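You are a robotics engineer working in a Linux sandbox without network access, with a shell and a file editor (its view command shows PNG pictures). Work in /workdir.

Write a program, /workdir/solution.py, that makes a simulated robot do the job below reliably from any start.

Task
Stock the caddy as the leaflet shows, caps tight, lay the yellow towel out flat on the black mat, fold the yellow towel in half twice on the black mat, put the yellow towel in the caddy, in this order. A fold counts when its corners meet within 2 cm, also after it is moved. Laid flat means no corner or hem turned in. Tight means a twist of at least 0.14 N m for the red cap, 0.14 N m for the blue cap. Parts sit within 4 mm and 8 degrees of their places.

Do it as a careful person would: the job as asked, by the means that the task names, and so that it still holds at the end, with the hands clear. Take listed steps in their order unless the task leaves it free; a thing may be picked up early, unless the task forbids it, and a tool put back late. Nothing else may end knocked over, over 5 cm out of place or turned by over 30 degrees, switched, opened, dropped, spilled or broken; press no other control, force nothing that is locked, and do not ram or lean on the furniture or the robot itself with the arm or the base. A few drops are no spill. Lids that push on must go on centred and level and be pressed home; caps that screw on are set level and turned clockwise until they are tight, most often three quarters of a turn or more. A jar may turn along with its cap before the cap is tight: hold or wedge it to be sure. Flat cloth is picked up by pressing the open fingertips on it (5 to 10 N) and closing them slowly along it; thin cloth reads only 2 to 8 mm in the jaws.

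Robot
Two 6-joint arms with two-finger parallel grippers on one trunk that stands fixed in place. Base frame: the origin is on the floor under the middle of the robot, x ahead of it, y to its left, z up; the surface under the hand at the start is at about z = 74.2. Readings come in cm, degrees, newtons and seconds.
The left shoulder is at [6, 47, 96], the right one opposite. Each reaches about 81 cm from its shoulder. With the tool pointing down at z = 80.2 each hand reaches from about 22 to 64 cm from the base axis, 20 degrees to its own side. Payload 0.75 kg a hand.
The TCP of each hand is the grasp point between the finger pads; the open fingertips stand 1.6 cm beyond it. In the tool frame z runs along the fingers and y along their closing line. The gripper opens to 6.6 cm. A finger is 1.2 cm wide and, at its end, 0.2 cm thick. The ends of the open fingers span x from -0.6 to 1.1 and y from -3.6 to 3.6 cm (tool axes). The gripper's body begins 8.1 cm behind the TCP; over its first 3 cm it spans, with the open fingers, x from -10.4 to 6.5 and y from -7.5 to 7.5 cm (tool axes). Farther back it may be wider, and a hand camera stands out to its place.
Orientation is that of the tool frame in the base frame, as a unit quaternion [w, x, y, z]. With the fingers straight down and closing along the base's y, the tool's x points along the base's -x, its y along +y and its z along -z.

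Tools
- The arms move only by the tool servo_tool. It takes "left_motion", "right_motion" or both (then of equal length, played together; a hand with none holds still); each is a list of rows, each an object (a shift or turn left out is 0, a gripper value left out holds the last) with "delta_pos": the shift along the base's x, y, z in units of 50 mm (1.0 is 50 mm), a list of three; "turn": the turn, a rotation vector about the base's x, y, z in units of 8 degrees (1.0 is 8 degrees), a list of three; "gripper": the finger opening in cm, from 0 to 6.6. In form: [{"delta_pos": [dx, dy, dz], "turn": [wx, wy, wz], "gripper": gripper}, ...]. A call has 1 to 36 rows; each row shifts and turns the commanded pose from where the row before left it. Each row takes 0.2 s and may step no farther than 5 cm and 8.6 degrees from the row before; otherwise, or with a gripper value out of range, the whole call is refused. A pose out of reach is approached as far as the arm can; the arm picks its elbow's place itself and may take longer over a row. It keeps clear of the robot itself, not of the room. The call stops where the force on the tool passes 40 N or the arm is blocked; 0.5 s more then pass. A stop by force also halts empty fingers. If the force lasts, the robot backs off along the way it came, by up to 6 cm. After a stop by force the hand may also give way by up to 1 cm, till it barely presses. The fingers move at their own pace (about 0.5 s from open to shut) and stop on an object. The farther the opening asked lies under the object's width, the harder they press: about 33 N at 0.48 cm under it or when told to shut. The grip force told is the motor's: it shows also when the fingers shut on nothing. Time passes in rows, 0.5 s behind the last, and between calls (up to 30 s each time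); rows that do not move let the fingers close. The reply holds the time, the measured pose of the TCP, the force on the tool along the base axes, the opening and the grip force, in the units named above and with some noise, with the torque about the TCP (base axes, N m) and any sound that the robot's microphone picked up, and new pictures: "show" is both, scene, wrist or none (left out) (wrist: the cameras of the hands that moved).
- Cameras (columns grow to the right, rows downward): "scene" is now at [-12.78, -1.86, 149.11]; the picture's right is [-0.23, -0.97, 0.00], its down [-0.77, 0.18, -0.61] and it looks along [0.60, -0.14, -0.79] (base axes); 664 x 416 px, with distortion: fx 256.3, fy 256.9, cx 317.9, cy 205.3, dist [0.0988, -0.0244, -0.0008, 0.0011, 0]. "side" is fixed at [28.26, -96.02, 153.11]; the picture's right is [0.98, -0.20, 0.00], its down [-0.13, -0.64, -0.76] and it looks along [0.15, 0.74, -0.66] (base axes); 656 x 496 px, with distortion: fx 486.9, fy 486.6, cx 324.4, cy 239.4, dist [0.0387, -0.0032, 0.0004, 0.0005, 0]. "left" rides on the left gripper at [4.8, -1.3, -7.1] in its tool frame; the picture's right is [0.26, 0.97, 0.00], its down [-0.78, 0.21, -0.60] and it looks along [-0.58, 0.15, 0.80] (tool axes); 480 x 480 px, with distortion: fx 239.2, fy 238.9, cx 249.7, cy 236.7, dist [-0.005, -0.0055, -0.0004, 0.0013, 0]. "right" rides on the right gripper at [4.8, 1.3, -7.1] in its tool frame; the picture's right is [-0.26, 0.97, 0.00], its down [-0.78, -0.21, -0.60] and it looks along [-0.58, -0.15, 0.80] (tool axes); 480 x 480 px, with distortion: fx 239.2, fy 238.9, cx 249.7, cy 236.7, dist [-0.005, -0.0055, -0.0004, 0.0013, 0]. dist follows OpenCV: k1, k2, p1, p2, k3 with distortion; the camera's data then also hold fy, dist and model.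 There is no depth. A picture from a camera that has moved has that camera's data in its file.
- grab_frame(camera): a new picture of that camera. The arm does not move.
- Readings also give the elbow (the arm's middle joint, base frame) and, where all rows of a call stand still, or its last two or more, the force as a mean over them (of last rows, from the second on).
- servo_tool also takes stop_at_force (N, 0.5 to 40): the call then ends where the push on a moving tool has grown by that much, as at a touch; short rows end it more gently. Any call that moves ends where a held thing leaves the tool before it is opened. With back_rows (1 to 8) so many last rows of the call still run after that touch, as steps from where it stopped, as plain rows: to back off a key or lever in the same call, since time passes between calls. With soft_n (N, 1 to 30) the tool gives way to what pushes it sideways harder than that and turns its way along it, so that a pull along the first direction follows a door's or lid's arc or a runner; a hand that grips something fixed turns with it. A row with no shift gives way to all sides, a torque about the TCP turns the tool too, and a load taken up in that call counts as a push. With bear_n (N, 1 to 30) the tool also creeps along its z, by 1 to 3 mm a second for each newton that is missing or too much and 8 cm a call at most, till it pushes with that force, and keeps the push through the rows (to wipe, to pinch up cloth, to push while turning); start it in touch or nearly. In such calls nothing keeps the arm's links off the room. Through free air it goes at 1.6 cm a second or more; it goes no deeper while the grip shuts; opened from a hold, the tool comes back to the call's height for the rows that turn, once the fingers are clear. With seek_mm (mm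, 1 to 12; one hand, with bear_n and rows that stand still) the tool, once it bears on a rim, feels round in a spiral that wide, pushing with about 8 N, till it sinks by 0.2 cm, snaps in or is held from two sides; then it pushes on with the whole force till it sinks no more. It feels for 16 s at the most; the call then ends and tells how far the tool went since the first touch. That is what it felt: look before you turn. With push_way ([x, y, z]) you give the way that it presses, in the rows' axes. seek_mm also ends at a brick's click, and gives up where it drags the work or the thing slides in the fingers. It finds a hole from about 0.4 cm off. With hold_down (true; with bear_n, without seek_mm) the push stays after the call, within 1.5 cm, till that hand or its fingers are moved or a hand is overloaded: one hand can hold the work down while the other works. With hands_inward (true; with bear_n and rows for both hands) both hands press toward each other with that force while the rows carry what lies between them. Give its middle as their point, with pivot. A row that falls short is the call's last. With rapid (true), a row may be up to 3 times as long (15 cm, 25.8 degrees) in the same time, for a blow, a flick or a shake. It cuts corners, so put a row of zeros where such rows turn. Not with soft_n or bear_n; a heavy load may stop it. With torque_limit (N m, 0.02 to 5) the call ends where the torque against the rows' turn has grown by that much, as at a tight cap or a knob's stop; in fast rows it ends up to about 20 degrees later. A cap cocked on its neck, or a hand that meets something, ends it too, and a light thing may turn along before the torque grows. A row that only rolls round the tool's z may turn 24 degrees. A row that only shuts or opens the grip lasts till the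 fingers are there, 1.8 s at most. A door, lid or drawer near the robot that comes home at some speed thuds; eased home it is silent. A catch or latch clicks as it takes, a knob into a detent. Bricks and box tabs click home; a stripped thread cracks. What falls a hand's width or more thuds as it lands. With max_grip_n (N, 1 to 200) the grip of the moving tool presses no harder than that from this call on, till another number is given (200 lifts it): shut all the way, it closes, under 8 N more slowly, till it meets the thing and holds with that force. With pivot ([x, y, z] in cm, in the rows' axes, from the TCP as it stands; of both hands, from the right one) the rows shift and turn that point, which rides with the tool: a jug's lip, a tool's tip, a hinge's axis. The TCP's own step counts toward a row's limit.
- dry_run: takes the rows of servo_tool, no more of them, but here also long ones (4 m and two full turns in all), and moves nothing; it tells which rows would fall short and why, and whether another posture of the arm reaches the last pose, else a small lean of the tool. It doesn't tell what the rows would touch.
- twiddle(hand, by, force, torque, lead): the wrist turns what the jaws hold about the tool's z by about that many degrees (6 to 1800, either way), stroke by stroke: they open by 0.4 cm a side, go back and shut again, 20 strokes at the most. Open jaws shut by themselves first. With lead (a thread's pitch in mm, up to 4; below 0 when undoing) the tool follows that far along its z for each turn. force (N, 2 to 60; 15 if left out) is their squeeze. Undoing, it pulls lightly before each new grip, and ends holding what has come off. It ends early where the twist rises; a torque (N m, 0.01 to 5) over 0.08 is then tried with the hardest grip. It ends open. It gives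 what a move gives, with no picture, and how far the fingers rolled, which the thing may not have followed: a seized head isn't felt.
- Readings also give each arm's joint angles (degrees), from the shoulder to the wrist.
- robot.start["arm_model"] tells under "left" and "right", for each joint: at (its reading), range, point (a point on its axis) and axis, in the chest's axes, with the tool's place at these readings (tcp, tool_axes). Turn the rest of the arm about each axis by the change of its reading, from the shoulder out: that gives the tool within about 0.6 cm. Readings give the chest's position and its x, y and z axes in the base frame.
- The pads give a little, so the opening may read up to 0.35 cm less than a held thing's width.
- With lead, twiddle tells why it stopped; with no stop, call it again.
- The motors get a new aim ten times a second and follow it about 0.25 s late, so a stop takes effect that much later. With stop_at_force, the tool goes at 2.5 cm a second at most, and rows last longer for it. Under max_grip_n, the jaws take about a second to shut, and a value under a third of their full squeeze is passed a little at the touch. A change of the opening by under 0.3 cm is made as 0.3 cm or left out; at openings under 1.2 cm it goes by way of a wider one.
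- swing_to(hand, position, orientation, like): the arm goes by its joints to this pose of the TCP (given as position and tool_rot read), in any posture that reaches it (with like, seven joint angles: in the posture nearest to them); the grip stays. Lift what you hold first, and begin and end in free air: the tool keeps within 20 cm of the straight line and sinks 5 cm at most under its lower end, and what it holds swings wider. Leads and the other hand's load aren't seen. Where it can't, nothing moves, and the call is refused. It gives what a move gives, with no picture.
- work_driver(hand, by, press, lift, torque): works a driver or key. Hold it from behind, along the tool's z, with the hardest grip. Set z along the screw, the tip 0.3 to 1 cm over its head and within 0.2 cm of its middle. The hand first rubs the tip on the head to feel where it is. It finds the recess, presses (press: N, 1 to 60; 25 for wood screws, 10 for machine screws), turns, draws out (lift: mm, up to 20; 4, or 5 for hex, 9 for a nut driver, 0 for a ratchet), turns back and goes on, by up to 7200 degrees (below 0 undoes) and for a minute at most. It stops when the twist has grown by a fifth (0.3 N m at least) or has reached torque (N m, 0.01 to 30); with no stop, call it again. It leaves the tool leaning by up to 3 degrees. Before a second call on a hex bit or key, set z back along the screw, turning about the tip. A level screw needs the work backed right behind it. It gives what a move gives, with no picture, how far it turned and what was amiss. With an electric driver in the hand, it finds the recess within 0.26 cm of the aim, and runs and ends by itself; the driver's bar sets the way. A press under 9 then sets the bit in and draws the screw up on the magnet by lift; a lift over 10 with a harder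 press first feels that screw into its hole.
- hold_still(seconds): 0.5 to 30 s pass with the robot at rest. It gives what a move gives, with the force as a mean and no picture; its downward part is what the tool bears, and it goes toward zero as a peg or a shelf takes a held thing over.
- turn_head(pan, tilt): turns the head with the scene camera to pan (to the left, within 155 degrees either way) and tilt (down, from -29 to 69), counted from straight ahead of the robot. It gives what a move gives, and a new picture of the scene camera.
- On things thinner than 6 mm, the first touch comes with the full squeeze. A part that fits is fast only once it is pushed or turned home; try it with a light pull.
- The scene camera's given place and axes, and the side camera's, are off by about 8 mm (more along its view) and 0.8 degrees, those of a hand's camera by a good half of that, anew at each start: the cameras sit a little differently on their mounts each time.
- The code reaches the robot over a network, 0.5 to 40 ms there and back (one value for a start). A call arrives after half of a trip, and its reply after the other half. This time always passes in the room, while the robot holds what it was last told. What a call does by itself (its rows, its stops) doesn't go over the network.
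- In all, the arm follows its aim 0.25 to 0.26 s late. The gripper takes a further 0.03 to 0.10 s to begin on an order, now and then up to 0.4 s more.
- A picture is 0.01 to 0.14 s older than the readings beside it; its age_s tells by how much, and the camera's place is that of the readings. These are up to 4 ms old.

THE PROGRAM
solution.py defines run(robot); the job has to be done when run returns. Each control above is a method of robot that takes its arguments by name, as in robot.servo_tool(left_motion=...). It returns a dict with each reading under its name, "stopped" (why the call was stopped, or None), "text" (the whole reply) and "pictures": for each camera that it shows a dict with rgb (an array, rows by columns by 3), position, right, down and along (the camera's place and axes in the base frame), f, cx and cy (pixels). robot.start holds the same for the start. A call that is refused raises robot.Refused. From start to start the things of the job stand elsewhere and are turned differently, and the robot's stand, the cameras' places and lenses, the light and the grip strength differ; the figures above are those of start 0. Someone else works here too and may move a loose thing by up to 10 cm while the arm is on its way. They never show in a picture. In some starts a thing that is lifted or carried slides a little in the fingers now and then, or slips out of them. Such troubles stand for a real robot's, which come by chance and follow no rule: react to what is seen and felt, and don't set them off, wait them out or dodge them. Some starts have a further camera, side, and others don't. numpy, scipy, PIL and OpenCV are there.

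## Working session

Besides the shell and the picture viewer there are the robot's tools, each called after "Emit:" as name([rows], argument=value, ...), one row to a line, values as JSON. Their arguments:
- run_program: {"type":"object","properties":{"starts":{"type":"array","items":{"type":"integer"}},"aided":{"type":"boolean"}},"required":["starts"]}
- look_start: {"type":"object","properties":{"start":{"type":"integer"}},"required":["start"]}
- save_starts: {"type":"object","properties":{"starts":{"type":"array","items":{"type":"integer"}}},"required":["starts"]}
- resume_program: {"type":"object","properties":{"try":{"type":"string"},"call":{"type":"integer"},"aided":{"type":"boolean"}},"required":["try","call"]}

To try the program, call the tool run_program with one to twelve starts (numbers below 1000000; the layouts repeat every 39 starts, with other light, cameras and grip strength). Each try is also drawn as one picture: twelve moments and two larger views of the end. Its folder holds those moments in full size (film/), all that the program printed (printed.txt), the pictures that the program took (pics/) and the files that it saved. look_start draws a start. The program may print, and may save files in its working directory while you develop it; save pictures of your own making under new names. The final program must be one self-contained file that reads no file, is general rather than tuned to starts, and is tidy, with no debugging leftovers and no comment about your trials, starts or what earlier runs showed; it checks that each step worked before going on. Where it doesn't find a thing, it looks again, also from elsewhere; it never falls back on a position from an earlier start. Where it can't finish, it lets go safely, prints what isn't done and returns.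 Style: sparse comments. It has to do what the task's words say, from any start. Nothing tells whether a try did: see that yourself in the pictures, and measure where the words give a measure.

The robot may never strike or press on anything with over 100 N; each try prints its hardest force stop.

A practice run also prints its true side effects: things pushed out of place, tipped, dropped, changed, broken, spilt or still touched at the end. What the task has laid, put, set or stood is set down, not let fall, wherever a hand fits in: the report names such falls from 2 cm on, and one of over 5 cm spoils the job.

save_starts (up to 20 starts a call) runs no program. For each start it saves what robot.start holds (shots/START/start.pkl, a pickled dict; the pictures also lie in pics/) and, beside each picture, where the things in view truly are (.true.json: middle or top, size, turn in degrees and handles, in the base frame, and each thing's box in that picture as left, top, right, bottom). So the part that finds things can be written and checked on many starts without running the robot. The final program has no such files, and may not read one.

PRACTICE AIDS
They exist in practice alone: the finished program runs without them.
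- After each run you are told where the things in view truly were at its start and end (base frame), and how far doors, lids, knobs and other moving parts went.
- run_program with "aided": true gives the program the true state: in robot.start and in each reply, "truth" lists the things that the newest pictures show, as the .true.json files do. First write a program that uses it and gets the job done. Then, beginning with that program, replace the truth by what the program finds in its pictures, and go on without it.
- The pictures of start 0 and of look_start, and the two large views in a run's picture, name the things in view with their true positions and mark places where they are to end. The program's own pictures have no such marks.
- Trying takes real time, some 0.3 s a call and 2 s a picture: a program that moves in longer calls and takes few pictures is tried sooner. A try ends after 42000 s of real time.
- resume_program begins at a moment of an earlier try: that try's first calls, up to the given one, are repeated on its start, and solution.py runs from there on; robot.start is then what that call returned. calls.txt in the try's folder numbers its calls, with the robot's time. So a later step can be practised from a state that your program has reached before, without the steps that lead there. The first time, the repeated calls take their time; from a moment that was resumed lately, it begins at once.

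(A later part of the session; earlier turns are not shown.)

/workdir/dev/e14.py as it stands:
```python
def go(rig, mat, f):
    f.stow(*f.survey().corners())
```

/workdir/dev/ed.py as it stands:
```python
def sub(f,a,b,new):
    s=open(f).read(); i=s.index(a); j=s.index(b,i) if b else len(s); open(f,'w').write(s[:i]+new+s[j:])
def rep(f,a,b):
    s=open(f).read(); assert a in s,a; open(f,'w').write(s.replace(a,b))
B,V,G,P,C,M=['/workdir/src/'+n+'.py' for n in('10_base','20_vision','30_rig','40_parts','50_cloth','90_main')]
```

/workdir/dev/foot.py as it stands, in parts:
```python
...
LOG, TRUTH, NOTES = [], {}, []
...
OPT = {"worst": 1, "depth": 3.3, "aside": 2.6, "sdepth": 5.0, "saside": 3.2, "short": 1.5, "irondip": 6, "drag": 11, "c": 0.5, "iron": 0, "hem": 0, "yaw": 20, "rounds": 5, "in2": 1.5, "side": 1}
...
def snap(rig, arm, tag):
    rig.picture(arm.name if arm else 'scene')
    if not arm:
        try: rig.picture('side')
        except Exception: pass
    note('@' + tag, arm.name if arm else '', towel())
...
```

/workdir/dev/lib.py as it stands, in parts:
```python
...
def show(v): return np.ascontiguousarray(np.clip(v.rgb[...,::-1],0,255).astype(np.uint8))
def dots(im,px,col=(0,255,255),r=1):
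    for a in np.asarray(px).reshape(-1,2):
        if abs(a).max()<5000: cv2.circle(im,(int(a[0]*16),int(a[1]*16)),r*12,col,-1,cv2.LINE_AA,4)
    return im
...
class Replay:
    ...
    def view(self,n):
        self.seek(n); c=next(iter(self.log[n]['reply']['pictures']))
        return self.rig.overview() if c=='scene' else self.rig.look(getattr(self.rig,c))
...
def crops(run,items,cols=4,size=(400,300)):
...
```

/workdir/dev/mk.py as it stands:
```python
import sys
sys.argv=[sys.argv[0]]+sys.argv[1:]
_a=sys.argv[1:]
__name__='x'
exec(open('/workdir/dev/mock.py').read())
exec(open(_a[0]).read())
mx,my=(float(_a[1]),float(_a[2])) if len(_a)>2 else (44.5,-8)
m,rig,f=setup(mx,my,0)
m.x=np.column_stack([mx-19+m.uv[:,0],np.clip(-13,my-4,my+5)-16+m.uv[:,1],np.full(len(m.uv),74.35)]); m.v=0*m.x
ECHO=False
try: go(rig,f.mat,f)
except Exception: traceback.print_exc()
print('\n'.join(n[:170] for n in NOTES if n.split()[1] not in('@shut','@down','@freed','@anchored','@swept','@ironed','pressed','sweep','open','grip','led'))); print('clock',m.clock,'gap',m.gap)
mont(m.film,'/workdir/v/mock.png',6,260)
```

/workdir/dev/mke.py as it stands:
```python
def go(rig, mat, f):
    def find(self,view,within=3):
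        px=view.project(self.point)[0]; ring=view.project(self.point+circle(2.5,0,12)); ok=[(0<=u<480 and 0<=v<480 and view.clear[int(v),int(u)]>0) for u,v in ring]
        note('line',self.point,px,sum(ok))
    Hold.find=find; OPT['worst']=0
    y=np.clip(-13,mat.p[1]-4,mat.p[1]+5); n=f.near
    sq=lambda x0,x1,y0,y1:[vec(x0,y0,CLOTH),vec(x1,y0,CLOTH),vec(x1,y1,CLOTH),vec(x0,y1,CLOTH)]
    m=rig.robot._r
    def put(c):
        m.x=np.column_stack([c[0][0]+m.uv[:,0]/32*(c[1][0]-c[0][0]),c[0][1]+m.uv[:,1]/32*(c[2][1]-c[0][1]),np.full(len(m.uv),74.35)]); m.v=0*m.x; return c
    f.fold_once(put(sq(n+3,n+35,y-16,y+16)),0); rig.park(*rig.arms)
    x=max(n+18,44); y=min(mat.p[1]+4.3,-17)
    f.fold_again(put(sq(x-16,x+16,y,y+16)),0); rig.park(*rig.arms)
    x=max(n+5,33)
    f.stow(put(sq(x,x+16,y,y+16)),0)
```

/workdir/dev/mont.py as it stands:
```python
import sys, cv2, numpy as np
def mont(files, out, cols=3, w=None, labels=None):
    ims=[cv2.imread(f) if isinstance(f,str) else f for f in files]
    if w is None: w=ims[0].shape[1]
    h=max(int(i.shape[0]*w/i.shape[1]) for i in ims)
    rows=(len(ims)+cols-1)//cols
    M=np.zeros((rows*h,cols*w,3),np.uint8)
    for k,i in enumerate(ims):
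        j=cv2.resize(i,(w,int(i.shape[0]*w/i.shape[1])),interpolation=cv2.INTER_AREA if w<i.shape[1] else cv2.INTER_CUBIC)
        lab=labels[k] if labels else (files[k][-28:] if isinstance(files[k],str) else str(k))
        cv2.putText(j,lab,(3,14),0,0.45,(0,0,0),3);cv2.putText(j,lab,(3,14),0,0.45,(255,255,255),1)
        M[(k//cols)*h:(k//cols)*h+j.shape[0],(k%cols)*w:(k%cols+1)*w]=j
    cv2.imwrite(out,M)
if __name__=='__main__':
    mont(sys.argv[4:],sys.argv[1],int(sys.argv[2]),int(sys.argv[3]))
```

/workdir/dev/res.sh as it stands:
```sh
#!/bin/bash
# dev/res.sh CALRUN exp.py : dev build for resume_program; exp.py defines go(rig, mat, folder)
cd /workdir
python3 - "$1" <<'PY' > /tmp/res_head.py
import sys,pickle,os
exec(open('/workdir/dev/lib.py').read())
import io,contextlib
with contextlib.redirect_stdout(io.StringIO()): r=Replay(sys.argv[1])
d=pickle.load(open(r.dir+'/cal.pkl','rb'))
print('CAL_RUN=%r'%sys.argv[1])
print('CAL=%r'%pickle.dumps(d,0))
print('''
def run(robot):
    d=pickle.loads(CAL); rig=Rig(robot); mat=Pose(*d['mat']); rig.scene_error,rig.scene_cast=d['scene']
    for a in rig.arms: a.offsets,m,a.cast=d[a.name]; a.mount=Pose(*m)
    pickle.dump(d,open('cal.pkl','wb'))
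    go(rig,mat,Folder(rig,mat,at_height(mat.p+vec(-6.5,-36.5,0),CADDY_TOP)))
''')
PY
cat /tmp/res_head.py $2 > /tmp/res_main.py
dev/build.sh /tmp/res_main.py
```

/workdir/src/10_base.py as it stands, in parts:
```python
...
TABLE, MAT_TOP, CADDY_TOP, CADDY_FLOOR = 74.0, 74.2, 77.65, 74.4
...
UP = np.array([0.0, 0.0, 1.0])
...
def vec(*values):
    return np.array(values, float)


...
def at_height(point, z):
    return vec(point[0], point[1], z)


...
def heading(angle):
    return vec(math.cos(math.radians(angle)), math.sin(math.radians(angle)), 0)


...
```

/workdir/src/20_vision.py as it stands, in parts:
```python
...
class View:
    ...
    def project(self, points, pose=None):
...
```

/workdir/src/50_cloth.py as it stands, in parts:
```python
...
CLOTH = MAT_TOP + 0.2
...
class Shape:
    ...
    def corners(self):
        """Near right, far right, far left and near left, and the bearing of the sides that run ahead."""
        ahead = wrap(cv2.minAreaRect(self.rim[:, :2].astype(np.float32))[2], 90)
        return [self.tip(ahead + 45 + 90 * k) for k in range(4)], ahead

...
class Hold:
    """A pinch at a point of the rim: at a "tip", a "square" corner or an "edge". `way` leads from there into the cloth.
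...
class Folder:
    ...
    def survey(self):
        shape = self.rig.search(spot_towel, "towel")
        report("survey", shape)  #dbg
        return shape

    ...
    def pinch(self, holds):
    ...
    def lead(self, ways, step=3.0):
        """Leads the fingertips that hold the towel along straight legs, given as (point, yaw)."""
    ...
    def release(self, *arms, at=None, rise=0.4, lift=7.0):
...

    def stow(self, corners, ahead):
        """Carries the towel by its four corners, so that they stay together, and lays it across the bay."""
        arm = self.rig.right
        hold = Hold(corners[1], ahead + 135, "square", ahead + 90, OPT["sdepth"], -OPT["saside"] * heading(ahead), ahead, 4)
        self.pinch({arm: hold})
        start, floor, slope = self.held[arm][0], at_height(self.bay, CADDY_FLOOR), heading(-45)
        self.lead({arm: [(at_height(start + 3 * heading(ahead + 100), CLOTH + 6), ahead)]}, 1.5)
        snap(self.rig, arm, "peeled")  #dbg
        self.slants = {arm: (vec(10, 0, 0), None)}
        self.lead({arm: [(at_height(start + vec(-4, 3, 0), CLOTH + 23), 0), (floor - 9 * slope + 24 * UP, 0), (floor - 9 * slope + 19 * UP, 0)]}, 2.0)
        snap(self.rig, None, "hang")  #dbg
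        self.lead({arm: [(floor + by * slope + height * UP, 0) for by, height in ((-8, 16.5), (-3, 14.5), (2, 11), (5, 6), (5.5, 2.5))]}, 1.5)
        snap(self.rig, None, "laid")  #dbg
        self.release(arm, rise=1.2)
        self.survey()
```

```bash
cd /workdir; cut -c1-170 runs/032_start10/notes.txt
```

```text
1 @survey 290.69 open 0.26 top 76.7 own [[51.2,-15.3,75.1],[52.1,-15.4,75.7],[50.7,-16.1,74.5],[51.4,-16.6,74.4]]
3 find [53.58 -17.41 74.40] [1.08 -0.16 0.00] -1.07 70.72
8 pressed [-0.05 0.02 -0.64] [50.21 -15.79 74.84]
9 sweep 0.41 anchor slid [0.48 0.17 0.22] 
10 @shut right open 0.24 top 77.6 own [[51.2,-12.6,76.8],[52.4,-13.0,76.6],[50.6,-12.6,75.0],[50.4,-14.0,75.6]]
11 grip [-3.74 4.55 0.00] 0.41 11.00
12 led [48.68 -10.90 79.02] 0.37
13 @peeled right open 0.23 top 81.8 own [[49.6,-10.2,80.6],[50.9,-10.6,80.4],[48.9,-10.6,78.9],[51.1,-15.5,75.4]]
14 led [31.99 -38.23 93.42] 0.37
16 @hang  open 0.12 top 96.0 own [[33.0,-37.8,95.4],[34.3,-38.2,95.4],[32.5,-38.1,93.7],[38.4,-41.6,75.3]]
17 led [41.76 -48.49 76.55] 0.37
19 @laid  open 0.19 top 80.6 own [[42.8,-48.0,78.4],[44.1,-48.1,78.3],[42.3,-48.4,76.6],[38.6,-41.9,74.6]]
22 @down right open 0.19 top 80.4 own [[43.5,-48.3,77.4],[44.8,-48.4,77.3],[43.0,-48.6,75.6],[38.6,-41.9,74.5]]
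23 open [0.14 0.01 0.08]
25 @freed right open 0.21 top 79.9 own [[43.9,-49.8,76.3],[45.0,-49.5,76.6],[42.6,-50.6,74.5],[38.6,-41.9,74.5]]
27 @survey 199.12 open 0.21 top 79.9 own [[43.9,-49.8,76.3],[45.0,-49.5,76.6],[42.6,-50.6,74.5],[38.6,-41.9,74.5]]
```

```bash
cd /workdir; python3 - <<'E'
exec(open('/workdir/dev/lib.py').read())
r=Replay('032_start10'); v=r.view(3); im=show(v)
for c,col in zip(TRUTH['yellow towel']['own_corners'],[(0,0,255),(0,255,0),(255,0,0),(255,255,255)]): dots(im,v.project(np.array(c)),col,3)
dots(im,v.project(vec(53.58,-17.41,74.4)),(255,0,255),3)
im=cv2.resize(im[60:375,60:480],(840,630),interpolation=cv2.INTER_CUBIC)
crops('032_start10',[10,13,(16,(230,170,450,335)),(27,(340,190,480,295))],2,(420,315))
cv2.imwrite('/workdir/v/a.png',np.hstack([im,cv2.imread('/workdir/v/a.png')]))
E
```

```text
(no output)
```

View /workdir/v/a.png

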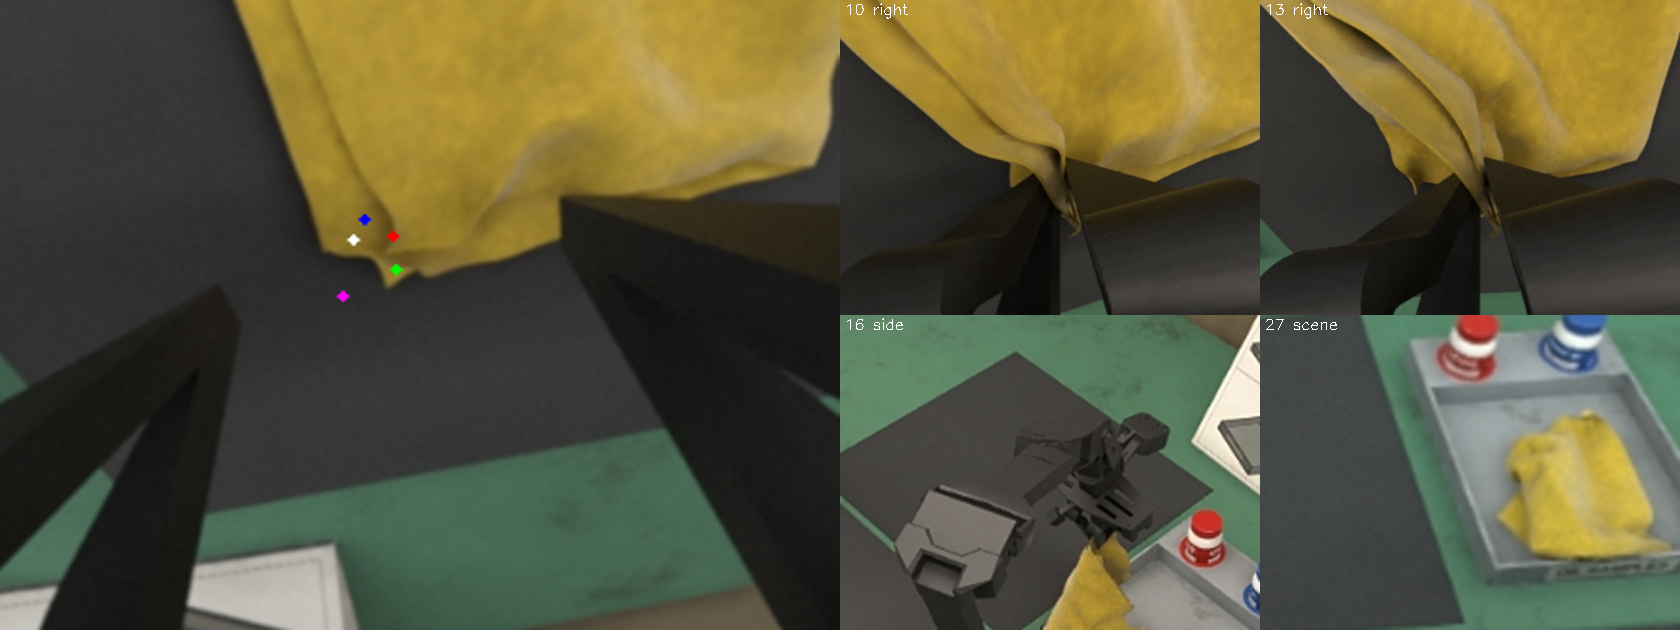

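```bash
cd /workdir
python3 - <<'E'
exec(open('/workdir/dev/ed.py').read())
sub(C,'    def stow(self',None,'''    def stow(self, corners, ahead):
        """Carries the towel by its middle, where all layers are joined, so that its corners trail together."""
        arm = self.rig.right
        self.pinch({arm: Hold(corners[3], ahead - 45, depth=OPT["sdepth"], yaw=ahead + 45, layers=4)})
        start, floor, slope, length = self.held[arm][0], at_height(self.bay, CADDY_FLOOR), heading(-135), 18.5
        self.lead({arm: [(at_height(start + 2 * heading(ahead - 45), CLOTH + 12), None), (at_height(start + 7 * heading(ahead - 45), CLOTH + length + 7), None)]}, 2.0)
        snap(self.rig, None, "up")  #dbg
        self.lead({arm: [(floor - 9.5 * slope + (length + 7) * UP, 135)] + [(floor - 9.5 * slope + (length + 2) * UP, 135)] * 2}, 2.0)
        snap(self.rig, None, "hang")  #dbg
        self.lead({arm: [(floor + by * slope + height * UP, 135) for by, height in ((-8.5, length), (-2, length - 2.5), (4, length - 7), (7, 6), (7.5, 2.5))]}, 1.5)
        snap(self.rig, None, "laid")  #dbg
        self.release(arm, rise=1.2)
        self.survey()
''')
E
python3 dev/mk.py dev/mke.py 49.5 -23 2>&1 | cut -c1-150 | grep -v '@' | tail -3; dev/res.sh 010_start10 dev/e14.py
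```

```text
63 end [49.50 -18.70 74.40] [3.30 2.60 0.00] [48.00 -16.10 74.40]
76 line [33.50 -2.70 74.40] [290.05 126.30] 12
clock 115.70000000000918 gap (np.float64(2.506173240278609), array([32. ,  3.3, 92.5]), array([60.63,  2.42, 92.1 ]))
1434 solution.py
```

Emit:
resume_program(try="027_start10", call=443, aided=true)

```text
start 10: the program ran to its end; ended at 617 s after 28 calls; force stops 0; side effects: none; picture: runs/033_start10/film.png
truly, at the start (base frame, cm): red sample bottle middle [35.8, 30.6, 78.3], turned -122.0 degrees; blue sample bottle middle [26.2, 40.3, 78.3], turned 93.0 degrees; red cap middle [39.5, 40.9, 74.8], turned 38.0 degrees; blue cap middle [34.9, 22.8, 74.8], turned 152.0 degrees; yellow towel middle [56.1, 29.8, 76.0], its own corners [[50.7, 27.7, 74.1], [54.9, 18.0, 74.1], [56.7, 20.4, 75.0], [50.5, 41.0, 74.1]], 20% lying open; black mat top [44.5, -8.0, 74.2], turned -90.0 degrees; caddy top [38.0, -44.5, 74.4], turned -90.0 degrees
truly, at the end (base frame, cm): red sample bottle middle [52.7, -38.7, 78.7], turned 128.0 degrees; blue sample bottle middle [52.7, -50.3, 78.7], turned -71.0 degrees; red cap middle [52.7, -38.7, 82.8], turned -138.0 degrees; blue cap middle [52.7, -50.3, 82.9], turned 39.0 degrees; yellow towel middle [37.5, -47.1, 75.7], its own corners [[44.8, -42.8, 75.6], [44.8, -41.1, 75.6], [43.3, -41.4, 74.5], [43.1, -43.7, 74.5]], 21% lying open; black mat top [44.5, -8.0, 74.2], turned -90.0 degrees; caddy top [38.1, -44.5, 74.4], turned -90.0 degrees; caddy middle [41.6, -44.5, 75.8], turned -90.0 degrees
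```

```bash
cd /workdir; cut -c1-170 runs/033_start10/notes.txt
```

```text
1 @survey 290.69 open 0.26 top 76.7 own [[51.2,-15.3,75.1],[52.1,-15.4,75.7],[50.7,-16.1,74.5],[51.4,-16.6,74.4]]
3 find [36.00 -2.85 74.40] [0.50 0.90 0.00] -7.81 120.30
8 pressed [-0.11 0.05 -0.60] [37.72 -4.17 74.80]
9 sweep 0.33 anchor slid [-0.43 0.24 -0.13] 
10 @shut right open 0.24 top 76.6 own [[51.4,-15.9,74.9],[52.5,-16.0,75.4],[50.9,-16.4,74.5],[51.4,-16.6,74.3]]
11 grip [4.05 -3.13 0.00] 0.33 12.00
12 led [44.47 -10.67 98.74] 0.33
14 @up  open 0.1 top 100.8 own [[42.6,-10.7,81.3],[43.9,-10.6,80.5],[40.1,-9.2,80.3],[39.6,-9.1,79.7]]
15 led [44.96 -37.98 94.51] 0.33
17 @hang  open 0.11 top 96.6 own [[44.7,-39.2,77.1],[44.6,-37.7,76.3],[42.9,-41.4,75.8],[43.9,-42.4,75.4]]
18 led [32.98 -49.96 76.59] 0.33
20 @laid  open 0.18 top 78.7 own [[44.8,-42.8,75.7],[44.8,-41.2,75.7],[43.4,-41.4,74.6],[43.1,-43.7,74.5]]
23 @down right open 0.19 top 79.0 own [[44.7,-42.7,75.7],[44.7,-41.1,75.8],[43.3,-41.4,74.6],[43.1,-43.7,74.5]]
24 open [-0.03 -0.13 -0.00]
26 @freed right open 0.21 top 78.9 own [[44.8,-42.8,75.6],[44.8,-41.1,75.6],[43.3,-41.4,74.6],[43.1,-43.7,74.5]]
28 @survey 240.00 open 0.21 top 78.8 own [[44.8,-42.8,75.6],[44.8,-41.1,75.6],[43.3,-41.4,74.5],[43.1,-43.7,74.5]]
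```

```bash
cd /workdir && ls src dev runs | head -120
```

```text
dev:
base0.py
build.sh
cal.py
cal2.py
cam.py
cl0.py
cloth_v1.py
cloth_v2.py
cloth_v3.py
cloth_v4.py
cloth_v5.py
cloth_v6.py
cloth_v7.py
cr.py
e1.py
e10.py
e11.py
e12.py
e13.py
e14.py
e2.py
e3.py
e4.py
e5.py
e6.py
e7.py
e8.py
e9.py
ed.py
exp2.py
exp3.py
fing.py
foot.py
geo.py
lg.py
lib.py
m_cap.py
mk.py
mke.py
mock.py
mont.py
res.sh
sv.py
t1.py
t10.py
t11.py
t12.py
t2.py
t20.py
t3.py
t4.py
t5.py
t6.py
t7.py
t8.py
t9.py
table.py
tm.py
wv.py

runs:
003_start0
004_start0
004_start5
004_start7
005_start0
005_start1
005_start10
005_start11
005_start19
005_start21
005_start23
005_start32
005_start33
005_start4
005_start6
005_start7
006_start0
006_start10
006_start19
006_start33
007_start10
007_start33
008_start10
008_start5
008_start7
009_start1
009_start10
009_start2
009_start3
009_start4
009_start5
009_start7
010_start0
010_start1
010_start10
010_start11
010_start2
010_start3
010_start4
010_start5
010_start6
010_start7
010_start8
010_start9
011_start10
012_start10
013_start10
014_start10
015_start10
016_start10
017_start10
018_start10
019_start10
020_start10
021_start10
022_start10
023_start10
024_start10
```

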